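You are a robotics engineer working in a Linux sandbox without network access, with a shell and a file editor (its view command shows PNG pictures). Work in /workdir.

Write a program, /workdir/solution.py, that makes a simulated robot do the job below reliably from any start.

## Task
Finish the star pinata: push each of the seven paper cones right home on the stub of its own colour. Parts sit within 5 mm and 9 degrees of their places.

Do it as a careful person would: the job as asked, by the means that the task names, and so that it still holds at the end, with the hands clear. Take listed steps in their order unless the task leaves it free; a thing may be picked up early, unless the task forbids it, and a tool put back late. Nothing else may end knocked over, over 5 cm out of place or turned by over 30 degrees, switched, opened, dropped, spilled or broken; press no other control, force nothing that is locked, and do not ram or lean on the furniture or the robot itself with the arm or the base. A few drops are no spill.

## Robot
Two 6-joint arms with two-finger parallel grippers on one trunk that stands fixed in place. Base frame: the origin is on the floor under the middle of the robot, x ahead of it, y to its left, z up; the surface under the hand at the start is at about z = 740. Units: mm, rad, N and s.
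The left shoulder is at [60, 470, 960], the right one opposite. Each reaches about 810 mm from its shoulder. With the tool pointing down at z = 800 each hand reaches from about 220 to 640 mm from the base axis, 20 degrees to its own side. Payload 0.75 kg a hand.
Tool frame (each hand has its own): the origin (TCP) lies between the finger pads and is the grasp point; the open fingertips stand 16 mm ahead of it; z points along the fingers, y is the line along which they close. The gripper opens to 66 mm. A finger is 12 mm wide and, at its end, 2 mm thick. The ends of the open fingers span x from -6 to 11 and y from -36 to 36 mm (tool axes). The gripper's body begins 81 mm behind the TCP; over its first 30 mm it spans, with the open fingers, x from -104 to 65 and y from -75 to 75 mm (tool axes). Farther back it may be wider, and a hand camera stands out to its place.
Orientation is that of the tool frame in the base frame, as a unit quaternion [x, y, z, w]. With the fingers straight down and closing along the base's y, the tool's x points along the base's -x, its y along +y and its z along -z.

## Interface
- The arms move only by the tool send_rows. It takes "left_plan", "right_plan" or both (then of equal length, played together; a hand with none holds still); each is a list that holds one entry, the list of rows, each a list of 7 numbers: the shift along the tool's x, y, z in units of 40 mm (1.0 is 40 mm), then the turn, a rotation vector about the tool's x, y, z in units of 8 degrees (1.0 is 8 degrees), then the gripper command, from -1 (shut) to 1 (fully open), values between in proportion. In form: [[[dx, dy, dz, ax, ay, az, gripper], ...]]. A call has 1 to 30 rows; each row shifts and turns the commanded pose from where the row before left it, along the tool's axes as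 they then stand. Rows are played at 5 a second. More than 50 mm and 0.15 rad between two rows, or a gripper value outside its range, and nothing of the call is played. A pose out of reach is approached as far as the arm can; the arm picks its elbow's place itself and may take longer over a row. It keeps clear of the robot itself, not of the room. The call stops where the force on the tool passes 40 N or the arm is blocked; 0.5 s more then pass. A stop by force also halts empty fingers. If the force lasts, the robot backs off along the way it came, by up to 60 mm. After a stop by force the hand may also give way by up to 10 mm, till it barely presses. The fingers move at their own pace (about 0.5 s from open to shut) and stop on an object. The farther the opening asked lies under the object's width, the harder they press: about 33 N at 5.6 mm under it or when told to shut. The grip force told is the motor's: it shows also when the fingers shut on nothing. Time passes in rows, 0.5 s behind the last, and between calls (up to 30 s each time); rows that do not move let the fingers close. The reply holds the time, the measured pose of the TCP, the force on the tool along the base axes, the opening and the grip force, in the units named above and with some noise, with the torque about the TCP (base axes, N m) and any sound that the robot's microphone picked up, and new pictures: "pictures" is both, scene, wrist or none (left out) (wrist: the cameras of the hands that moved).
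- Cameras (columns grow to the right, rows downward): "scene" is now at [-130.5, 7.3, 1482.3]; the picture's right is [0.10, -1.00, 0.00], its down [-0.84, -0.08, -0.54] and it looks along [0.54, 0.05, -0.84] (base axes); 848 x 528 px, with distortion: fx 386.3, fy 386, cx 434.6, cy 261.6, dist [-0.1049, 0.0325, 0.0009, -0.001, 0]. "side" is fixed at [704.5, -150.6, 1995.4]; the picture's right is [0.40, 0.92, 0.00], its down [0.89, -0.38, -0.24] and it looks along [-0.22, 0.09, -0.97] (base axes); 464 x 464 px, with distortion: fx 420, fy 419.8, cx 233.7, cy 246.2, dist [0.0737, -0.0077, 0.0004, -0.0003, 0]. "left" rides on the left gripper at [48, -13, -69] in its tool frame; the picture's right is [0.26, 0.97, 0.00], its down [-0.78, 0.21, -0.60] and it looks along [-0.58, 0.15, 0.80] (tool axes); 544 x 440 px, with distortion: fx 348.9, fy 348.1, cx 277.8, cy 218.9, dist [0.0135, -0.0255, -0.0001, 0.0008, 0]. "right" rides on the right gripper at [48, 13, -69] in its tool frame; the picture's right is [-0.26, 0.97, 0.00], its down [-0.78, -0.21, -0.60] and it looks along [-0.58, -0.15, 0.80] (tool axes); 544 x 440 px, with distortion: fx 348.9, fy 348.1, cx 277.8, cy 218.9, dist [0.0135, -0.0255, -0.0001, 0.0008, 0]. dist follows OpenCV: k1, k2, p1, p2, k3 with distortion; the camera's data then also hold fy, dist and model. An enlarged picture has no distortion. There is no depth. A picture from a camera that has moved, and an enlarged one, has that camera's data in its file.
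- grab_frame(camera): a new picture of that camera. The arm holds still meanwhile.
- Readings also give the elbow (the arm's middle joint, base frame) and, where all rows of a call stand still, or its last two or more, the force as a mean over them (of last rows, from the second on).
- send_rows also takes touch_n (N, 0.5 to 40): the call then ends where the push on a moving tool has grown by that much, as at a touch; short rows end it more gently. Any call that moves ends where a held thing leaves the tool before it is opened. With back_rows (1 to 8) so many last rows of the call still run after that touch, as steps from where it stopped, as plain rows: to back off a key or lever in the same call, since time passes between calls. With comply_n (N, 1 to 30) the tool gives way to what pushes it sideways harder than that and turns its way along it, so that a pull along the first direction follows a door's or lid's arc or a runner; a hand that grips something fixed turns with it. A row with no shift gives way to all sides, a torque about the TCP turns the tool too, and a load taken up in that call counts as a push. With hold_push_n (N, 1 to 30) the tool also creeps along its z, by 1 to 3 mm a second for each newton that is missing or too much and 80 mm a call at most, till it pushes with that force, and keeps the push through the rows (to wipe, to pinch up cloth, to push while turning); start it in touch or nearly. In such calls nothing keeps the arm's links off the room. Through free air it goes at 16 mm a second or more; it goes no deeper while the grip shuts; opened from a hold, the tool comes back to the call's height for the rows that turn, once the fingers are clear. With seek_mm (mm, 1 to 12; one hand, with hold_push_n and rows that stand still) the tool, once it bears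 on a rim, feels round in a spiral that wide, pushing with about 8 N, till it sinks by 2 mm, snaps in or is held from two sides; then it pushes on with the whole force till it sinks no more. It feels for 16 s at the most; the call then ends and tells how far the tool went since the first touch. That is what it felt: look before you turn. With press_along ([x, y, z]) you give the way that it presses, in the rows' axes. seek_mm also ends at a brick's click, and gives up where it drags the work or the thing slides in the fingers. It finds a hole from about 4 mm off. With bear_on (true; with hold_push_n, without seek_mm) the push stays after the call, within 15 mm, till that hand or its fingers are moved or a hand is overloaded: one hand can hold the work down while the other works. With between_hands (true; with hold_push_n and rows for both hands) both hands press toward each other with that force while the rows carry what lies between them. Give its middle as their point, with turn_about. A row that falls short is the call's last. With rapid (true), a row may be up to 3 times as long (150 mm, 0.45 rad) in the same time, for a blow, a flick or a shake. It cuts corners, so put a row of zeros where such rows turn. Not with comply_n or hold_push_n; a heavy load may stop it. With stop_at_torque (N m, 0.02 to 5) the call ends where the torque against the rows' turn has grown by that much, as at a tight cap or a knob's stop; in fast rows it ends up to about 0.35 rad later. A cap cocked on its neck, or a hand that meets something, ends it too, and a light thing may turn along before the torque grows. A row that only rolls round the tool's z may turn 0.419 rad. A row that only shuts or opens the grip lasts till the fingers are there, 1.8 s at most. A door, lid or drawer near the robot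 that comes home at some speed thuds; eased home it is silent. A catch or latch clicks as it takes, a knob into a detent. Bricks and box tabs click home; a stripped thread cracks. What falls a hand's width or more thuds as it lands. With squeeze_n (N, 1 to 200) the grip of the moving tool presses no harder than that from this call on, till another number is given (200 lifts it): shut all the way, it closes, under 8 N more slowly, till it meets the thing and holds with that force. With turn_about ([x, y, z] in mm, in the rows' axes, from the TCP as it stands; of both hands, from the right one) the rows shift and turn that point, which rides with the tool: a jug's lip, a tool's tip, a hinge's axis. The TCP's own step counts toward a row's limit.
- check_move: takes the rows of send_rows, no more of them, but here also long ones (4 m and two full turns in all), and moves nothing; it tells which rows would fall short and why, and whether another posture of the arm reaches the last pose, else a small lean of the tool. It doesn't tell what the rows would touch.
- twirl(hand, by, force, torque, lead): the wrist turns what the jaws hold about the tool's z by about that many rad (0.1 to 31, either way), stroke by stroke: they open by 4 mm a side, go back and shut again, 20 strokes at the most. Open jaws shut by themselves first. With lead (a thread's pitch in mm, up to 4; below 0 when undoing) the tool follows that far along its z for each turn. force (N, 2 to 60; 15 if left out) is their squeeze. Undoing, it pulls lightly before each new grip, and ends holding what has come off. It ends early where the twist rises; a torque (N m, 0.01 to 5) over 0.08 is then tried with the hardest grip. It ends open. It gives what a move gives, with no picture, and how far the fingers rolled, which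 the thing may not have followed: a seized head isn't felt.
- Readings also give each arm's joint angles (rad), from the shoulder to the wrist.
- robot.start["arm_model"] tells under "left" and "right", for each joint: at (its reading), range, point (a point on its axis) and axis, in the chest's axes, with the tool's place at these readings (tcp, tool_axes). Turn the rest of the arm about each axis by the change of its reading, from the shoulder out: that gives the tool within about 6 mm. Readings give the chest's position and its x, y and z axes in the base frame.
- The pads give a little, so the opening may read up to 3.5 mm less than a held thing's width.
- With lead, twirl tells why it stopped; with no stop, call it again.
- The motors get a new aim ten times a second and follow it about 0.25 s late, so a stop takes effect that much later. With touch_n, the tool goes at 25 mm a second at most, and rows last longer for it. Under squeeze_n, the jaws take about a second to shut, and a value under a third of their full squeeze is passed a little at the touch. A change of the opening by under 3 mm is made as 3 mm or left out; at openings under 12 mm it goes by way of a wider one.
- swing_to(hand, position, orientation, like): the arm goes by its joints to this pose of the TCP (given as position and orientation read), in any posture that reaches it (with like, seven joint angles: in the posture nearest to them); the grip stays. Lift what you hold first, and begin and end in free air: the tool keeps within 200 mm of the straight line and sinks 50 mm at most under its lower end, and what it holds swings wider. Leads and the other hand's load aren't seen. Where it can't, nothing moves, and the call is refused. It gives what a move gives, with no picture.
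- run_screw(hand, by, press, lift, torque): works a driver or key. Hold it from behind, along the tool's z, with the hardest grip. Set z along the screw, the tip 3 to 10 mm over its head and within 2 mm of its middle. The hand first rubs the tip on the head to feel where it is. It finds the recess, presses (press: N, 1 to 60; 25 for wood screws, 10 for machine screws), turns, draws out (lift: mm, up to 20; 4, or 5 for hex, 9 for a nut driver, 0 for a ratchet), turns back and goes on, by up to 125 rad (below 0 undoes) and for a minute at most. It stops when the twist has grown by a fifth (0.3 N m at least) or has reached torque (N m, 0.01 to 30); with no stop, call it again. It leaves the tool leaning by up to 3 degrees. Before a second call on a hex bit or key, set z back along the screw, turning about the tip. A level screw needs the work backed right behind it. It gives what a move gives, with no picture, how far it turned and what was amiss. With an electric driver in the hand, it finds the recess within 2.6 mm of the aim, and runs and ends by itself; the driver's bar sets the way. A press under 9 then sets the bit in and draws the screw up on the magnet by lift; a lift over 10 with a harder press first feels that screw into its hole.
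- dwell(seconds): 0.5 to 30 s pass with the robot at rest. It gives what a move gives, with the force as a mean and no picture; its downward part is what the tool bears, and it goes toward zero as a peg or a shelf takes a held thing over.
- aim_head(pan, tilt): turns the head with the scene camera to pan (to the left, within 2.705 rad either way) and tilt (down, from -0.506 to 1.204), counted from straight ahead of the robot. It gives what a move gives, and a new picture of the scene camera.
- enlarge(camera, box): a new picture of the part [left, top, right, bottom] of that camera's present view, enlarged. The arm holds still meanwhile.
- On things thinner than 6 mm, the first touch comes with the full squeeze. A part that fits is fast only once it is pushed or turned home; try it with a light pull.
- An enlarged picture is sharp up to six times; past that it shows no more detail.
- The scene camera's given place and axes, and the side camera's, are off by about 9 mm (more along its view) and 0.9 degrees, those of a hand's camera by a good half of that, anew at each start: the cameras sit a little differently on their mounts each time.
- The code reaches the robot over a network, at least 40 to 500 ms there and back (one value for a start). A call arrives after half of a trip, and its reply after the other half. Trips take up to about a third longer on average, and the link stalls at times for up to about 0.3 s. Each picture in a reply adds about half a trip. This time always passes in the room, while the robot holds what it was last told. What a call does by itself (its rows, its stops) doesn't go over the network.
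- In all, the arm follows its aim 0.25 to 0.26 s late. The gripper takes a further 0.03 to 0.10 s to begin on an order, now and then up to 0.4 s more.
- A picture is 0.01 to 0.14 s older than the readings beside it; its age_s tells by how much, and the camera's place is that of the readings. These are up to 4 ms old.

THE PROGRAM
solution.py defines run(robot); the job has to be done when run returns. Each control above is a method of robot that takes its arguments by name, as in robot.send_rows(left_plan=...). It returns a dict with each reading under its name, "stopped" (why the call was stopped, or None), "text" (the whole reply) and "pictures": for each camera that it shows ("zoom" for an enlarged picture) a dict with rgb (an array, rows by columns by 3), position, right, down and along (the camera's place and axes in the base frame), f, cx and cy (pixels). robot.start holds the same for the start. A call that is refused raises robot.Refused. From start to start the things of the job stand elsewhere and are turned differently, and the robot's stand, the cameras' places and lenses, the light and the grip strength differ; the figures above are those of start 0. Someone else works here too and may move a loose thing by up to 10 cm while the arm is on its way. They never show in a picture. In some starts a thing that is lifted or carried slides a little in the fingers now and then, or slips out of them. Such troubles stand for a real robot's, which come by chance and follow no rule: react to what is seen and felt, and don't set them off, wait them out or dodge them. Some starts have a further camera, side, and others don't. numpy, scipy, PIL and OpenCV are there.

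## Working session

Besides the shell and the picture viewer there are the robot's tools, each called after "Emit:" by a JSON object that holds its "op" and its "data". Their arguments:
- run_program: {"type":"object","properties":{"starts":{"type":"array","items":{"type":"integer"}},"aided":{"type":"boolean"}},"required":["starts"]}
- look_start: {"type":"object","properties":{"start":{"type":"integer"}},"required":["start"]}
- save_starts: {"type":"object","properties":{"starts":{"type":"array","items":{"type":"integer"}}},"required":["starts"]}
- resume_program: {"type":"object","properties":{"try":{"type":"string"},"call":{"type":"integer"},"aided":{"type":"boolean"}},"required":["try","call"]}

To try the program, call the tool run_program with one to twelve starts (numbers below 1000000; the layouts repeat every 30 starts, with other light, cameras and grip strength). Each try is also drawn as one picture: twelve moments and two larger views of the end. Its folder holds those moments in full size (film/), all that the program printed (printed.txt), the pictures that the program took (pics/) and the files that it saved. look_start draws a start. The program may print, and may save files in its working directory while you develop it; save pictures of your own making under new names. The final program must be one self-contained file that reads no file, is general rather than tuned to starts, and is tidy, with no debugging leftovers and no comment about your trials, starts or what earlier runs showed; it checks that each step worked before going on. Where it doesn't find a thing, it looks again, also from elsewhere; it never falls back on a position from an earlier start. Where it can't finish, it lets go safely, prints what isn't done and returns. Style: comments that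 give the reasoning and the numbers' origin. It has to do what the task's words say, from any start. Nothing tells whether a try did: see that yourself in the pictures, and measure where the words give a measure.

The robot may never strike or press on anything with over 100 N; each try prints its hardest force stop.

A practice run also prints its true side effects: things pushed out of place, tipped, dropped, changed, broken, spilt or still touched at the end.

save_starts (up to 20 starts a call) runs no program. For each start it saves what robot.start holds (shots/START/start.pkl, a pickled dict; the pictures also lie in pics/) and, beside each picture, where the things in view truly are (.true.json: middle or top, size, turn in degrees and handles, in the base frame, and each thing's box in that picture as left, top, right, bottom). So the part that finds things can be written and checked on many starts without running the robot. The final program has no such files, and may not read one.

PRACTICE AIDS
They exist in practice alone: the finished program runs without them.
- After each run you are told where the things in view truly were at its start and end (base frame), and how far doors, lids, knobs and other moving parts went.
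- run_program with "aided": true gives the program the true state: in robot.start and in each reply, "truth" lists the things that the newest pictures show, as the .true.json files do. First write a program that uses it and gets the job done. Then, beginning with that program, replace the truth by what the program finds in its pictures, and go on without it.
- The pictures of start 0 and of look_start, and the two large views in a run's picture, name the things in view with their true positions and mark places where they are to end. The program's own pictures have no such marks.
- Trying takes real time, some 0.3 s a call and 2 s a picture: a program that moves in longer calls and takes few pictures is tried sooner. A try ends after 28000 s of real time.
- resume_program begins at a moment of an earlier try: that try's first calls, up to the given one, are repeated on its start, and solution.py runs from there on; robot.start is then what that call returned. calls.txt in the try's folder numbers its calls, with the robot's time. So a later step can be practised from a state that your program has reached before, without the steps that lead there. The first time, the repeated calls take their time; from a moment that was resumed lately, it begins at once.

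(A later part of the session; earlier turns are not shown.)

```bash
cd /workdir && wc -l src/*.py dev/*.py
```

```text
  164 src/p1_base.py
  339 src/p2_see.py
  219 src/p3_arm.py
  311 src/p4_plan.py
   15 dev/an3.py
   19 dev/an4.py
   34 dev/an5.py
   13 dev/cal1.py
   16 dev/cal2.py
   26 dev/cal3.py
   25 dev/col.py
   33 dev/e1.py
   33 dev/e2.py
   31 dev/e3.py
   42 dev/fing.py
   23 dev/hook.py
   87 dev/lib0.py
   14 dev/mont.py
  125 dev/per0.py
   13 dev/plat.py
   39 dev/t_plan.py
   17 dev/t_see.py
   41 dev/x1.py
   76 dev/x2.py
   34 dev/x3.py
 1789 total
```

```bash
cd /workdir && cat src/p1_base.py src/p2_see.py
```

```text
"""Finish the star pinata: push seven paper cones home on the stubs of their colours.

The ball stands loose on its foot. For each of the six side cones one hand takes the ball by its
top stub, turns it until the wanted stub points to the other arm, and holds it against the push;
the other hand takes the cone by its collar and pushes it on. The top cone comes last.

The joint readings are off by a centimetre and some degrees, so every grasp and every push is
aimed by the hand's own camera, with outline models of the ball and the cones.

Units are mm, N and rad. A pose is a 4 x 4 matrix; most helpers also take stacks of poses.
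"""
from collections import namedtuple
from functools import cache
from itertools import product

import cv2
import numpy as np
from scipy.ndimage import map_coordinates
from scipy.optimize import least_squares
from scipy.spatial.distance import cdist
from scipy.spatial.transform import Rotation

DEG = np.pi / 180
UP = np.array([0.0, 0.0, 1.0])

# ------------------------------------------------------------------------------------------------
# The things. Their sizes were measured on enlarged pictures. Places along a stub count from the
# ball's middle, places along a cone from its mouth.
# ------------------------------------------------------------------------------------------------
TABLE = 740.0
BALL_Z = TABLE + 118.5
BALL_RADIUS = 63.0
RING = ["orange", "blue", "purple", "pink", "yellow", "green"]   # anticlockwise, seen from above
TOP = "red"
ORDER = ["yellow", "green", "orange", "pink", "purple", "blue", TOP]   # as on the leaflet
STUB_RISE = 22 * DEG
STUB_TIP = 100.6
SEAT = 68.6                  # the rosette's face, where the mouth of a cone that is home rests
CONE_LENGTH = 121.0

# Hue, its spread (degrees) and the least saturation of each paper. Orange has the hue of the
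# table, whose saturation is 0.4 to 0.7.
PAPERS = {"red": (2, 9, 0.58), "orange": (22, 9, 0.74), "yellow": (46, 12, 0.6),
          "green": (118, 35, 0.33), "blue": (224, 20, 0.35), "purple": (285, 27, 0.33),
          "pink": (340, 13, 0.4), "gold": (39, 11, 0.45)}

# Outlines of the round parts. "sides": (place, radius, place, radius, samples, roughness) of a
# wall. "rims": (place, radius, slope of the face before, of the face after, roughness).
# "marks": (place, radius, way out of the band) of the gold band's borders.
STUB_OUTLINE = {
    "sides": [(72.0, 16.4, 95.5, 16.4, 12, 0.1), (95.5, 16.4, STUB_TIP, 13.5, 2, 0.2)],
    "rims": [(STUB_TIP, 13.5, 30, 90, 0.2), (95.5, 16.4, 0, 30, 0.2)]}
ROSETTE_OUTLINE = {"rims": [(SEAT, 26.6, 0, 90, 1.0), (62.2, 26.6, -90, 0, 1.2)]}
CONE_OUTLINE = {
    "sides": [(32.0, 20.0, 98.0, 4.47, 24, 0.1), (2.0, 23.1, 18.0, 23.0, 7, 0.4)],
    "rims": [(0.0, 22.6, -90, 0, 0.3)],
    "marks": [(20.0, 22.4, -1), (28.0, 21.55, 1)]}
STUB_PROFILE = [(SEAT, 16.4), (95.5, 16.4), (STUB_TIP, 13.5)]
ROSETTE_PROFILE = [(62.2, 27.5), (SEAT, 27.5)]
CONE_PROFILE = [(0.0, 23.0), (20.0, 23.0), (28.0, 21.5), (104.0, 3.0)]
TASSEL_PROFILE = [(104.0, 3.0), (119.0, 10.0)]


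class Trouble(Exception):
    """A step did not work out; the hands are made safe and the job is looked at anew."""


# ------------------------------------------------------------------------------------------------
# Poses
# ------------------------------------------------------------------------------------------------
def unit(v):
    v = np.asarray(v, float)
    return v / np.linalg.norm(v, axis=-1, keepdims=True)


def wrap(angle):
    return (angle + np.pi) % (2 * np.pi) - np.pi


def pose(rotation=np.eye(3), place=(0.0, 0.0, 0.0)):
    rotation, place = np.asarray(rotation, float), np.asarray(place, float)
    out = np.zeros(np.broadcast_shapes(rotation.shape[:-2], place.shape[:-1]) + (4, 4))
    out[..., :3, :3], out[..., :3, 3], out[..., 3, 3] = rotation, place, 1
    return out


def about(axis, angle):
    """The rotation(s) about the x, y or z axis (0, 1, 2)."""
    angle = np.asarray(angle, float)
    out = np.zeros(angle.shape + (3, 3))
    i, j = (axis + 1) % 3, (axis + 2) % 3
    out[..., axis, axis] = 1
    out[..., i, i] = out[..., j, j] = np.cos(angle)
    out[..., j, i], out[..., i, j] = np.sin(angle), -np.sin(angle)
    return out


def turn(vector):
    return Rotation.from_rotvec(vector).as_matrix()


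def turn_vector(rotation):
    return Rotation.from_matrix(rotation).as_rotvec()


def inv(t):
    return np.linalg.inv(t)


def along(distance):
    """A shift along a frame's own z."""
    return pose(place=np.multiply.outer(distance, UP))


def shifted(t, shift):
    return pose(t[..., :3, :3], t[..., :3, 3] + shift)


def carry(t, points):
    return points @ np.swapaxes(t[..., :3, :3], -1, -2) + t[..., None, :3, 3]


def twist(start, end):
    """Shift and turn, along the outer axes, that lead from one pose to another."""
    spin = turn_vector(end[..., :3, :3] @ np.swapaxes(start[..., :3, :3], -1, -2))
    return np.concatenate([end[..., :3, 3] - start[..., :3, 3], spin], -1)


def twisted(t, step):
    return pose(turn(step[..., 3:]) @ t[..., :3, :3], t[..., :3, 3] + step[..., :3])


def distance(a, b):
    return float(np.linalg.norm(a[:3, 3] - b[:3, 3]))


def angle_between(a, b):
    return float(np.arccos(np.clip(a @ b, -1, 1)))


def with_y_toward(t, y):
    """The same axis of a round thing, with its frame spun so that y points the given way."""
    z = t[:3, 2]
    x = unit(np.cross(y, z))
    return pose(np.stack([x, np.cross(z, x), z], 1), t[:3, 3])


def ball_pose(x, y, yaw):
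    x, y = np.broadcast_arrays(x, y)
    return pose(about(2, yaw), np.stack([x, y, np.full(x.shape, BALL_Z)], -1))


def yaw_of(t):
    return float(np.arctan2(t[1, 0], t[0, 0]))


@cache
def stub_frame(colour):
    """A stub in the ball's frame: z runs out along it, and a side stub's x points downward."""
    if colour == TOP:
        return pose()
    return pose(about(2, RING.index(colour) * 60 * DEG) @ about(1, 90 * DEG - STUB_RISE))


# ------------------------------------------------------------------------------------------------
# Seeing
# ------------------------------------------------------------------------------------------------
def likeness(rgb, colour):
    """How much each pixel looks like a paper, from 0 to 1."""
    hsv = cv2.cvtColor(np.ascontiguousarray(rgb, np.float32) / 255, cv2.COLOR_RGB2HSV)
    hue, spread, saturation = PAPERS[colour]
    off = np.abs((hsv[..., 0] - hue + 180) % 360 - 180)
    return (np.clip((spread - off) / 4 + 0.5, 0, 1)
            * np.clip((hsv[..., 1] - saturation) / 0.1 + 0.5, 0, 1)
            * np.clip((hsv[..., 2] - 0.08) / 0.06, 0, 1))


def given_camera(picture):
    axes = np.stack([picture["right"], picture["down"], picture["along"]], 1)
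    return pose(Rotation.from_matrix(axes).as_matrix(), picture["position"])


def on_round(place, radius, angles):
    place, radius, angles = np.broadcast_arrays(place, radius, angles)
    return np.stack([radius * np.cos(angles), radius * np.sin(angles), place], -1)


class View:
    """A picture together with the pose that its camera is believed to have."""

    def __init__(self, picture, camera):
        self.rgb = picture["rgb"].astype(np.float32)
        self.size = np.array(self.rgb.shape[1::-1])
        self.camera = camera
        self.eye = camera[:3, 3]
        self.focal = np.array([picture["f"], picture.get("fy", picture["f"])], float)
        self.middle = np.array([picture["cx"], picture["cy"]], float)
        self.dist = np.asarray(picture.get("dist", np.zeros(5)), float)
        self._papers = {}

    def paper(self, colour):
        if colour not in self._papers:
            self._papers[colour] = likeness(self.rgb, colour)
        return self._papers[colour]

    def depth(self, points):
        return (points - self.eye) @ self.camera[:3, 2]

    def scale(self, points):
        """Pixels per mm at these points."""
        return self.focal[0] / np.maximum(self.depth(points), 10)

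    def project(self, points):
        local = (points - self.eye) @ self.camera[:3, :3]
        # The lens formula folds back far outside the picture, hence the clip.
        flat = np.clip(local[..., :2] / np.maximum(local[..., 2:], 10), -1.6, 1.6)
        x, y = flat[..., 0], flat[..., 1]
        k1, k2, p1, p2 = self.dist[:4]
        r2 = x * x + y * y
        gain = 1 + k1 * r2 + k2 * r2 * r2
        bent = np.stack([x * gain + 2 * p1 * x * y + p2 * (r2 + 2 * x * x),
                         y * gain + 2 * p2 * x * y + p1 * (r2 + 2 * y * y)], -1)
        return bent * self.focal + self.middle

    def on_level(self, pixels, height):
        """Where the rays through these pixels meet a level plane."""
        flat = (np.asarray(pixels, float).reshape(-1, 1, 2) - self.middle) / self.focal
        flat = cv2.undistortPoints(flat, np.eye(3), self.dist)[:, 0]
        rays = np.c_[flat, np.ones(len(flat))] @ self.camera[:3, :3].T
        return self.eye + rays * ((height - self.eye[2]) / np.minimum(rays[:, 2], -0.02))[:, None]

    def inside(self, pixels, border=0):
        return ((pixels >= border) & (pixels <= self.size - 1 - border)).all(-1)

    def lookup(self, image, pixels):
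        """An image's values at these pixels, 0 outside of it."""
        at = np.clip(np.round(pixels).astype(int), 0, self.size - 1)
        return image[at[..., 1], at[..., 0]] * self.inside(pixels)

    def cover(self, solids):
        """The pixels covered by some round solids, each a (pose, profile)."""
        mask = np.zeros(self.rgb.shape[:2], np.uint8)
        angles = np.arange(20) * np.pi / 10
        for frame, profile in solids:
            points = carry(frame, np.vstack([on_round(s, r, angles) for s, r in profile]))
            if self.depth(points).max() > 10:
                hull = cv2.convexHull(np.round(self.project(points)).astype(np.int32))
                cv2.fillConvexPoly(mask, hull, 1)
        return mask


def cone_solids(cone):
    return [(cone, CONE_PROFILE), (cone, TASSEL_PROFILE)]


def stub_solids(ball, colour):
    frame = ball @ stub_frame(colour)
    return [(frame, STUB_PROFILE), (frame, ROSETTE_PROFILE)]


def ball_shape(covered=()):
    """The ball's outline as (frame, colour, outline); stubs under a cone are left out."""
    shape = [(stub_frame(c), c, ROSETTE_OUTLINE) for c in ORDER]
    return shape + [(stub_frame(c), c, STUB_OUTLINE) for c in ORDER if c not in covered]


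def cone_shape(colour):
    return [(pose(), colour, CONE_OUTLINE)]


def outline_points(outline, colour, eye):
    """The outline of a round part as seen from an eye, all in the part's frame.

    Yields points, their tangents, the ways out of the paper, the paper and its roughness.
    """
    for s0, r0, s1, r1, count, rough in outline.get("sides", ()):
        # A wall's edge lies where the line of sight grazes it.
        graze = (r0 - (r0 - r1) / (s1 - s0) * (eye[2] - s0)) / max(np.hypot(*eye[:2]), 1e-6)
        if abs(graze) < 0.95:
            angles = np.arctan2(eye[1], eye[0]) + np.repeat([-1, 1], count) * np.arccos(graze)
            share = np.tile((np.arange(count) + 0.5) / count, 2)[:, None]
            low, high = on_round(s0, r0, angles), on_round(s1, r1, angles)
            yield low + share * (high - low), high - low, on_round(0, 1, angles), colour, rough
    angles = np.arange(53) * 2 * np.pi / 53
    tangents = on_round(0, 1, angles + np.pi / 2)
    for s, r, before, after, rough in outline.get("rims", ()):
        # A rim is part of the outline where just one of its two faces is turned to the eye.
        points = on_round(s, r, angles)
        faces = [on_round(np.sin(a * DEG), np.cos(a * DEG), angles) for a in (before, after)]
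        seen = (faces[0] * (eye - points)).sum(1) * (faces[1] * (eye - points)).sum(1) < 0
        yield points[seen], tangents[seen], (faces[0] + faces[1])[seen], colour, rough
    for s, r, way in outline.get("marks", ()):
        points = on_round(s, r, angles)
        seen = (on_round(0, 1, angles) * unit(eye - points)).sum(1) > 0.3
        yield points[seen], tangents[seen], np.tile(way * UP, (seen.sum(), 1)), "gold", 0.1


def find_edges(view, pixels, normals, colour, reach):
    """How far along each normal a paper ends (px), and whether such an end was found."""
    steps = np.arange(-reach - 6, reach + 7.0)
    lines = pixels[:, None] + normals[:, None] * steps[:, None]
    sideways = normals[:, None, ::-1] * [-1.5, 1.5]
    strips = sum(cv2.remap(view.rgb, (lines + k * sideways).astype(np.float32), None,
                           cv2.INTER_LINEAR, borderMode=cv2.BORDER_REPLICATE) for k in (-1, 0, 1)) / 3
    # The hue tells which edge is meant: paper for five pixels, then none for five.
    total = np.pad(np.cumsum(likeness(strips, colour), 1), ((0, 0), (1, 0)))
    i = np.arange(6, 2 * reach + 7)
    fall = (total[:, i] - total[:, i - 5] - total[:, i + 6] + total[:, i + 1]) / 5
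    best = np.argmax(fall - 0.25 * np.abs(steps[i]) / reach, 1)
    rows = np.arange(len(best))
    found = fall[rows, best] > 0.35
    # The edge itself lies where the colours of both sides mix half and half, whatever the blur.
    offset = steps[best + 6]
    for _ in range(2):
        at = np.clip(np.round(offset + reach + 6).astype(int), 4, 2 * reach + 8)
        window = strips[rows[:, None], at[:, None] + np.arange(-4, 5)]
        outer = window[:, -2:].mean(1, keepdims=True)
        contrast = window[:, :2].mean(1, keepdims=True) - outer
        power = (contrast ** 2).sum(2) + 1e-6
        mix = np.clip(((window[:, 2:7] - outer) * contrast).sum(2) / power, -0.1, 1.1)
        offset = steps[at] - 2.5 + mix.sum(1)
    found &= (power[:, 0] > 12 ** 2) & view.inside(pixels + normals * offset[:, None], 4)
    return offset, found


def match_outline(view, shape, body, reach, hidden, ball):
    """Pairs a body's outline with the picture's edges.

    Gives the points, their normals in the picture, the offsets to the edges, which of these were
    found, and how far off each may fairly be (px). Points under the mask `hidden` or behind the
    ball are left out.
    """
    groups = {}
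    for frame, colour, outline in shape:
        frame = body @ frame
        eye = carry(inv(frame), view.eye[None])[0]
        for points, tangents, outward, paper, rough in outline_points(outline, colour, eye):
            groups.setdefault(paper, []).append(np.c_[
                carry(frame, points), tangents @ frame[:3, :3].T, outward @ frame[:3, :3].T,
                np.full(len(points), rough)])
    out = [np.zeros((0, 8))]
    for paper, group in groups.items():
        group = np.vstack(group)
        pixels = view.project(group[:, :3])
        keep = view.inside(pixels, 5) & (view.depth(group[:, :3]) > 20)
        if hidden is not None:
            keep &= view.lookup(hidden, pixels) == 0
        if ball is not None:
            sight, to_ball = unit(view.eye - group[:, :3]), ball[:3, 3] - group[:, :3]
            keep &= (((sight * to_ball).sum(1) < 0)
                     | (np.linalg.norm(np.cross(sight, to_ball), axis=1) > BALL_RADIUS))
        if not keep.any():
            continue
        points, tangents, outward, rough = np.split(group[keep], [3, 6, 9], 1)
        pixels = pixels[keep]
        normals = unit((view.project(points + 0.01 * tangents) - pixels)[:, ::-1] * [-1, 1] + 1e-12)
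        flip = ((view.project(points + 0.01 * outward) - pixels) * normals).sum(1) < 0
        normals[flip] *= -1
        offset, found = find_edges(view, pixels, normals, paper, reach)
        out.append(np.c_[points, normals, offset, found, np.hypot(0.6, rough[:, 0] * view.scale(points))])
    out = np.vstack(out)
    return out[:, :3], out[:, 3:5], out[:, 5], out[:, 6] > 0, out[:, 7]


def fit_outline(view, shape, guess, doubt, search, hidden=None, ball=None, start=None):
    """Moves a body until its outline lies on the picture's edges.

    `doubt` is how far the guess may be off (x, y, z in mm, three turns in degrees), `search` how
    far to look for edges at first (mm). `ball` is what may stand in front; "self" if the body is
    the ball. Gives the pose and the share of the outline that fits.
    """
    body = guess if start is None else start
    doubt = np.asarray(doubt, float) * [1, 1, 1, DEG, DEG, DEG]
    reach = float(np.clip(search * view.scale(body[:3, 3]), 4, 60))
    reaches = [int(reach)] + [int(r) for r in reach * 0.65 ** np.arange(8) if r > 4] + [4, 3]
    share = 0.0
    for reach in reaches:
        points, normals, offset, found, noise = match_outline(
            view, shape, body, reach, hidden, body if isinstance(ball, str) else ball)
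        if found.sum() < 10:
            return body, 0.0
        count = len(found)
        points, normals, offset, noise = points[found], normals[found], offset[found], noise[found]
        moves = np.concatenate([np.broadcast_to(np.eye(3)[:, None], (3,) + points.shape),
                                np.cross(np.eye(3)[:, None], points - body[:3, 3]) / 100])
        slopes = ((view.project(points + 0.01 * moves) - view.project(points)) * normals).sum(2).T
        slopes *= [100, 100, 100, 1e4, 1e4, 1e4]
        step, slack = np.zeros(6), np.hypot(noise, (reach - 3) / 4)
        for _ in range(6):
            # Cauchy weights; neighbouring samples err alike, so each counts as a quarter.
            miss = offset - slopes @ step
            weights = 0.25 / (slack ** 2 + miss ** 2 / 2)
            step = np.linalg.solve((slopes.T * weights) @ slopes + np.diag(doubt ** -2),
                                   (slopes.T * weights) @ offset + twist(body, guess) / doubt ** 2)
        body = twisted(body, step)
        share = (np.abs(offset - slopes @ step) < 2.5 * noise).sum() / max(count, 30)
    return body, float(share)


def search_ball(view):
    """The place and turn on the table at which the seven colours fit the picture best."""
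    x, y = np.mgrid[200:850:8.0, -650:650:8.0].reshape(2, -1)
    yaws = np.arange(0, 360, 7.5) * DEG
    score = 0
    for colour in ORDER:
        image = cv2.GaussianBlur(view.paper(colour), (0, 0), 6 * view.focal[0] / np.linalg.norm(
            view.eye - view.on_level([view.middle], BALL_Z)[0]).clip(200, 900))
        stubs = about(2, yaws) @ stub_frame(colour)[:3, 2] * 84
        points = np.c_[x, y, np.full(len(x), BALL_Z)][:, None] + stubs
        score = score + view.lookup(image, view.project(points))
    place, yaw = np.unravel_index(np.argmax(score), score.shape)
    return ball_pose(x[place], y[place], yaws[yaw]), float(score.max())


def resting_cones():
    """The ways in which a cone can rest at the table's origin: upright, or lying to any side."""
    lying = about(2, np.arange(0, 360, 15) * DEG) @ about(1, 90 * DEG + LYING_DIP)
    return np.concatenate([pose(place=[0, 0, TABLE])[None], pose(lying, [0, 0, TABLE + 22.5])])


LYING_DIP = 8 * DEG           # a lying cone rests on its collar and its tip


def search_cone(view, colour, ball):
    """The resting cone that best explains a patch of its colour, and their overlap (0 to 1)."""
    mask = (view.paper(colour) > 0.5).astype(np.uint8)
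    if ball is not None:
        grow = int(8 * view.scale(ball[:3, 3])) * 2 + 1
        mask &= 1 - cv2.dilate(view.cover(stub_solids(ball, colour)), np.ones((grow, grow)))
    # The closing bridges the gold band.
    bridge = int(5 * view.scale(view.on_level([view.middle], TABLE)[0])) * 2 + 3
    mask = cv2.morphologyEx(mask, cv2.MORPH_CLOSE, np.ones((bridge, bridge)))
    _, labels, stats, middles = cv2.connectedComponentsWithStats(mask)
    best = (None, 0.0)
    for label in 1 + np.argsort(-stats[1:, cv2.CC_STAT_AREA])[:4]:
        patch = labels == label
        for cone in resting_cones():
            # The middle of a cone's silhouette lies about 36 mm up its axis.
            middle = (cone @ along(36))[:3, 3]
            cone = shifted(cone, view.on_level([middles[label]], middle[2])[0] - middle)
            if not (150 < cone[0, 3] < 950 and abs(cone[1, 3]) < 800):
                break
            model = view.cover(cone_solids(cone)) > 0
            overlap = (patch & model).sum() / (patch | model).sum()
            if overlap > best[1]:
                best = (cone, overlap)
    return best


def search_leaflet(view):
    """The leaflet as a box (pose, half sizes), or None; it is 420 wide, 265 high and leans back."""
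    hsv = cv2.cvtColor(view.rgb / 255, cv2.COLOR_RGB2HSV)
    white = ((hsv[..., 1] < 0.25) & (hsv[..., 2] > 0.42)).astype(np.uint8)
    white = cv2.morphologyEx(white, cv2.MORPH_CLOSE, np.ones((5, 5)))
    contours, _ = cv2.findContours(white, cv2.RETR_EXTERNAL, cv2.CHAIN_APPROX_SIMPLE)
    for contour in sorted(contours, key=cv2.contourArea, reverse=True)[:4]:
        corners = view.on_level(cv2.approxPolyDP(cv2.convexHull(contour), 3, True), TABLE)
        edges = [(a, b) for a, b in zip(corners, np.roll(corners, 1, 0))
                 if 250 < abs(a[1] - b[1]) < 520 and abs(a[0] - b[0]) < 200]
        if not edges:
            continue
        a, b = min(edges, key=lambda edge: edge[0][0] + edge[1][0])
        middle = (a + b) / 2
        if 400 < middle[0] < 1100 and abs(middle[1]) < 750:
            back = np.arctan((a[0] - b[0]) / (b[1] - a[1]))
            front = pose(about(2, back) @ about(1, 20 * DEG), middle)
            half = np.array([90, max(210, 420 - np.linalg.norm(a - b) / 2), 145])
            return front @ pose(place=[half[0], 0, half[2]]), half
    return None


# The outline of an open finger in the tool's frame (the other one is its mirror image).
FINGER = np.array([[16.4, 46.8, -20.0], [8.8, 32.2, 16.0], [-1.6, 32.5, 14.5], [-8.5, 33.0, -20.0]])


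def search_camera_shift(pictures, mount):
    """How far a hand camera sits from its given place, told by where its dark fingers show."""
    points, tangents = [], []
    for side in (-1, 1):
        corners = FINGER * [1, side, 1]
        for a, b, count in zip(corners, corners[1:], (10, 4, 10)):
            points += [a + (b - a) * (k + 1) / (count + 1) for k in range(count)]
            tangents += [side * (a - b)] * count
    points, tangents = np.array(points), np.array(tangents)
    view = View(pictures[0], mount)
    brightness = np.mean([np.log(p["rgb"].max(2) + 10.0) for p in pictures], 0)
    shift = np.zeros(3)
    # The mount is off by about 3 mm across the view and 6 mm along it: search 4 times as far.
    for span, count, blur in ((13.0, 19, 3.0), (1.5, 11, 1.0)):
        grid = np.linspace(-span, span, count)
        shifts = shift + np.stack(np.meshgrid(grid, grid, 2 * grid), -1).reshape(-1, 3) @ mount[:3, :3].T
        pixels = view.project(points - shifts[:, None])
        normals = unit(view.project(points + 0.001 * tangents - shifts[:, None]) - pixels)
        normals = normals[..., ::-1] * [1, -1] * (blur + 0.7)
        image = cv2.GaussianBlur(brightness, (0, 0), blur)
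        outer, inner = (map_coordinates(image, (pixels + k * normals).T[::-1], order=1, mode="nearest")
                        for k in (1, -1))
        shift = shifts[np.argmax(np.tanh((outer - inner) / 0.6).mean(0))]
    return shift
```

```bash
cd /workdir && cat src/p3_arm.py
```

```text
# ------------------------------------------------------------------------------------------------
# The arms. Lengths and joint ranges are those of the robot's arm model; at zero readings an arm
# points straight up, and its joints turn about z, y, y, z, y, z.
# ------------------------------------------------------------------------------------------------
UPPER_ARM = np.array([59.6, 0.0, 300.0])
FOREARM = 300.0
HAND = 199.7
CRANK = np.arctan2(UPPER_ARM[0], UPPER_ARM[2])
LOWEST = np.array([-3.054, -1.815, 0.035, -3.054, -1.833, -3.054])
HIGHEST = np.array([3.054, 1.222, 3.107, 3.054, 2.199, 3.054])
OPEN = 66.0
FRICTION = np.array([0.12, 0.55, 0.33, 0.15, 0.2, 0.2]) * DEG   # the least that each joint trails by

# How far the joints' zeros, and an arm's base as the scene camera sees it, may fairly be off.
ERROR_SCALE = np.r_[np.full(6, 2 * DEG), np.full(3, 5.0), np.full(3, 0.7 * DEG)]


def links(joints):
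    """The elbow, the wrist and the tool's pose, counted from the shoulder."""
    q = np.moveaxis(joints, -1, 0)
    upper = about(2, q[0]) @ about(1, q[1])
    fore = upper @ about(1, q[2])
    tool = fore @ about(2, q[3]) @ about(1, q[4]) @ about(2, q[5])
    elbow = upper @ UPPER_ARM
    wrist = elbow + fore[..., 2] * FOREARM
    return elbow, wrist, pose(tool, wrist + tool[..., 2] * HAND)


def postures(tool):
    """Both sets of joints that reach a pose; out of reach, the elbow comes out straight."""
    x, y, z = np.moveaxis(tool[..., :3, 3] - HAND * tool[..., :3, 2], -1, 0)
    upper = np.linalg.norm(UPPER_ARM)
    bend = np.arccos(np.clip((x * x + y * y + z * z - upper ** 2 - FOREARM ** 2)
                             / (2 * upper * FOREARM), -1, 1))
    waist = np.arctan2(y, x)
    shoulder = (np.arctan2(np.hypot(x, y), z) - CRANK
                - np.arctan2(FOREARM * np.sin(bend), upper + FOREARM * np.cos(bend)))
    elbow = bend + CRANK
    r = np.swapaxes(about(2, waist) @ about(1, shoulder + elbow), -1, -2) @ tool[..., :3, :3]
    roll, spin = np.arctan2(r[..., 1, 2], r[..., 0, 2]), np.arctan2(r[..., 2, 1], -r[..., 2, 0])
    pitch = np.arccos(np.clip(r[..., 2, 2], -1, 1))
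    return np.stack([np.stack([waist, shoulder, elbow, roll, pitch, spin], -1),
                     np.stack([waist, shoulder, elbow, wrap(roll + np.pi), -pitch, wrap(spin + np.pi)], -1)])


def nearest(options, joints):
    return options[np.argmin(np.abs(options - joints).sum(-1))]


def between(start, end, count):
    """Even steps from one pose to another, without the first and with the last."""
    return twisted(start, np.outer(np.arange(1, count + 1) / count, twist(start, end)))


class Link:
    """The line to the robot; it keeps the latest reply."""

    def __init__(self, robot):
        self.robot = robot
        self.reply = robot.start

    def call(self, control, **arguments):
        try:
            reply = getattr(self.robot, control)(**arguments)
        except self.robot.Refused as refusal:
            raise Trouble(f"{control} was refused: {refusal}") from None
        self.reply = {**self.reply, **reply}
        return reply

    def picture(self, camera):
        return self.call("grab_frame", camera=camera)["pictures"][camera]


class Arm:
    """One arm. "Joints" are readings; a "hand" is the pose that the tool is believed to have."""

    def __init__(self, link, name):
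        self.link, self.name = link, name
        self.side = 1 if name == "left" else -1
        start = link.robot.start
        place = np.add(start["chest position"], start["arm_model"][name]["point"][1])
        self.shoulder = pose(place=place)
        self.mount = inv(self.reading) @ given_camera(start["pictures"][name])
        self.errors = np.zeros(12)
        self.sightings = []
        self.opening = OPEN
        self.held = None                 # a held cone's pose in the tool's frame
        self.resume()

    def resume(self):
        """Goes on from where the arm stands, as after a stop."""
        self.aim = self.reading
        self.goal = self.joints
        self.bias = np.zeros(6)
        self.slack = np.zeros(6)

    def read(self, what):
        return self.link.reply[f"{self.name}_{what}"]

    @property
    def reading(self):
        return pose(Rotation.from_quat(self.read("orientation")).as_matrix(), self.read("position"))

    @property
    def joints(self):
        # The left arm counts its three rolling joints the other way round.
        told = np.delete(self.read("joint angles"), 2) * np.where([1, 0, 0, 1, 0, 1], -self.side, 1)
        if abs(told[4]) < 0.1:
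            return told
        return nearest(postures(inv(self.shoulder) @ self.reading), told)

    def frames(self, joints, errors=None):
        """The elbow, the wrist and the hand in the room."""
        errors = self.errors if errors is None else errors
        base = twisted(self.shoulder, errors[6:])
        elbow, wrist, tool = links(joints + errors[:6])
        return elbow @ base[:3, :3].T + base[:3, 3], wrist @ base[:3, :3].T + base[:3, 3], base @ tool

    @property
    def hand(self):
        return self.frames(self.joints)[2]

    def postures(self, hands):
        return postures(inv(twisted(self.shoulder, self.errors[6:])) @ hands) - self.errors[:6]

    def look(self):
        self.play([self.goal], pictures="wrist")
        return View(self.link.reply["pictures"][self.name], self.hand @ self.mount)

    def learn(self, view, seen, known, noise):
        """Refits the arm's errors, so that things show to its camera where they are known to be.

        `noise` is how far the two poses may differ all the same (mm and degrees).
        """
        self.sightings.append((self.joints, self.mount @ inv(view.camera) @ seen, known,
                               np.asarray(noise, float) * [1, 1, 1, DEG, DEG, DEG]))
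        joints, offsets, places, noises = (np.array(column) for column in zip(*self.sightings))

        def misses(scaled):
            miss = twist(places, self.frames(joints, scaled * ERROR_SCALE)[2] @ offsets) / noises
            # A sighting that fits badly as a whole loses its weight.
            miss /= (1 + (miss ** 2).sum(1, keepdims=True) / 25) ** 0.25
            return np.r_[miss.ravel(), scaled]
        self.errors = least_squares(misses, self.errors / ERROR_SCALE).x * ERROR_SCALE

    def take_up(self, step):
        """A joint that turns back stays put until its aim has crossed the friction: lead by that."""
        self.slack = np.clip(self.slack + 3 * step, -FRICTION, FRICTION)
        return self.slack

    def play(self, path, **options):
        """Plays one row for each set of joints. Tells whether all were played."""
        for first in range(0, len(path), 30):
            part = np.asarray(path[first:first + 30])
            leads = [self.take_up(step) for step in np.diff(np.vstack([self.goal, part]), axis=0)]
            aims = self.shoulder @ links(part + leads + self.bias)[2]
            steps = inv(np.concatenate([self.aim[None], aims[:-1]])) @ aims
            rows = np.c_[steps[:, :3, 3] / 40, turn_vector(steps[:, :3, :3]) / (8 * DEG),
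                         np.full(len(steps), 2 * self.opening / OPEN - 1)]
            reply = self.link.call("send_rows", **{f"{self.name}_plan": [rows.tolist()]}, **options)
            self.aim, self.goal = aims[-1], part[-1]
            if reply["stopped"]:
                self.resume()
                return False
        return True

    def follow(self, corners, stride=32.0):
        """Goes through these sets of joints, at `stride` mm a row at most."""
        path = []
        for start, end in zip([self.goal] + list(corners), corners):
            fine = np.linspace(start, end, 200)
            tools = links(fine)[2]
            steps = twist(tools[:-1], tools[1:])
            # A row may turn by 0.15 rad; 0.12 leaves room for the bias.
            rows = np.maximum(np.linalg.norm(steps[:, :3], axis=1) / stride, np.maximum(
                np.linalg.norm(steps[:, 3:], axis=1), np.abs(end - start).max() / 199) / 0.12)
            # The first and the last three rows are slower, so that nothing is jolted.
            done = np.r_[0, np.cumsum(rows)]
            rows /= np.clip((np.minimum(done, done[-1] - done)[:-1] + 0.7) / 2.5, 0, 1)
            done = np.r_[0, np.cumsum(rows)]
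            marks = np.linspace(0, done[-1], int(done[-1]) + 2)[1:]
            path += list(start + np.interp(marks, done, np.linspace(0, 1, 200))[:, None] * (end - start))
        if not self.play(path):
            raise Trouble(f"the {self.name} arm was stopped: {self.link.reply['stopped']}")

    def line(self, hands, stride=10.0, **options):
        """Goes through these poses on straight lines, at `stride` mm a row at most."""
        path, joints = [], self.goal
        for start, end in zip([self.frames(joints)[2]] + list(hands), hands):
            step = twist(start, end)
            count = int(max(np.linalg.norm(step[:3]), 160 * np.linalg.norm(step[3:])) / stride) + 1
            for hand in between(start, end, count):
                joints = nearest(self.postures(hand), joints)
                path.append(joints)
        if not self.play(path, **options):
            raise Trouble(f"the {self.name} arm was stopped: {self.link.reply['stopped']}")

    def correct(self):
        """The soft joints come to rest short of their goal; aiming farther makes that up."""
        miss = self.goal - self.joints
        self.take_up(miss)
        self.bias = np.clip(self.bias + 0.7 * miss, -3.5 * DEG, 3.5 * DEG)

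    def settle(self, hand, within, stride=10.0):
        """Goes straight to a pose and corrects until it is within so many mm."""
        self.line([hand], stride)
        for _ in range(6):
            if distance(self.hand, hand) < within:
                break
            self.correct()
            self.line([hand])

    def grip(self, opening, **options):
        """Sets the fingers and waits for them; gives the gap that they reach."""
        self.opening = opening
        self.play([self.goal] * 4, **options)
        return self.read("finger_gap")
```

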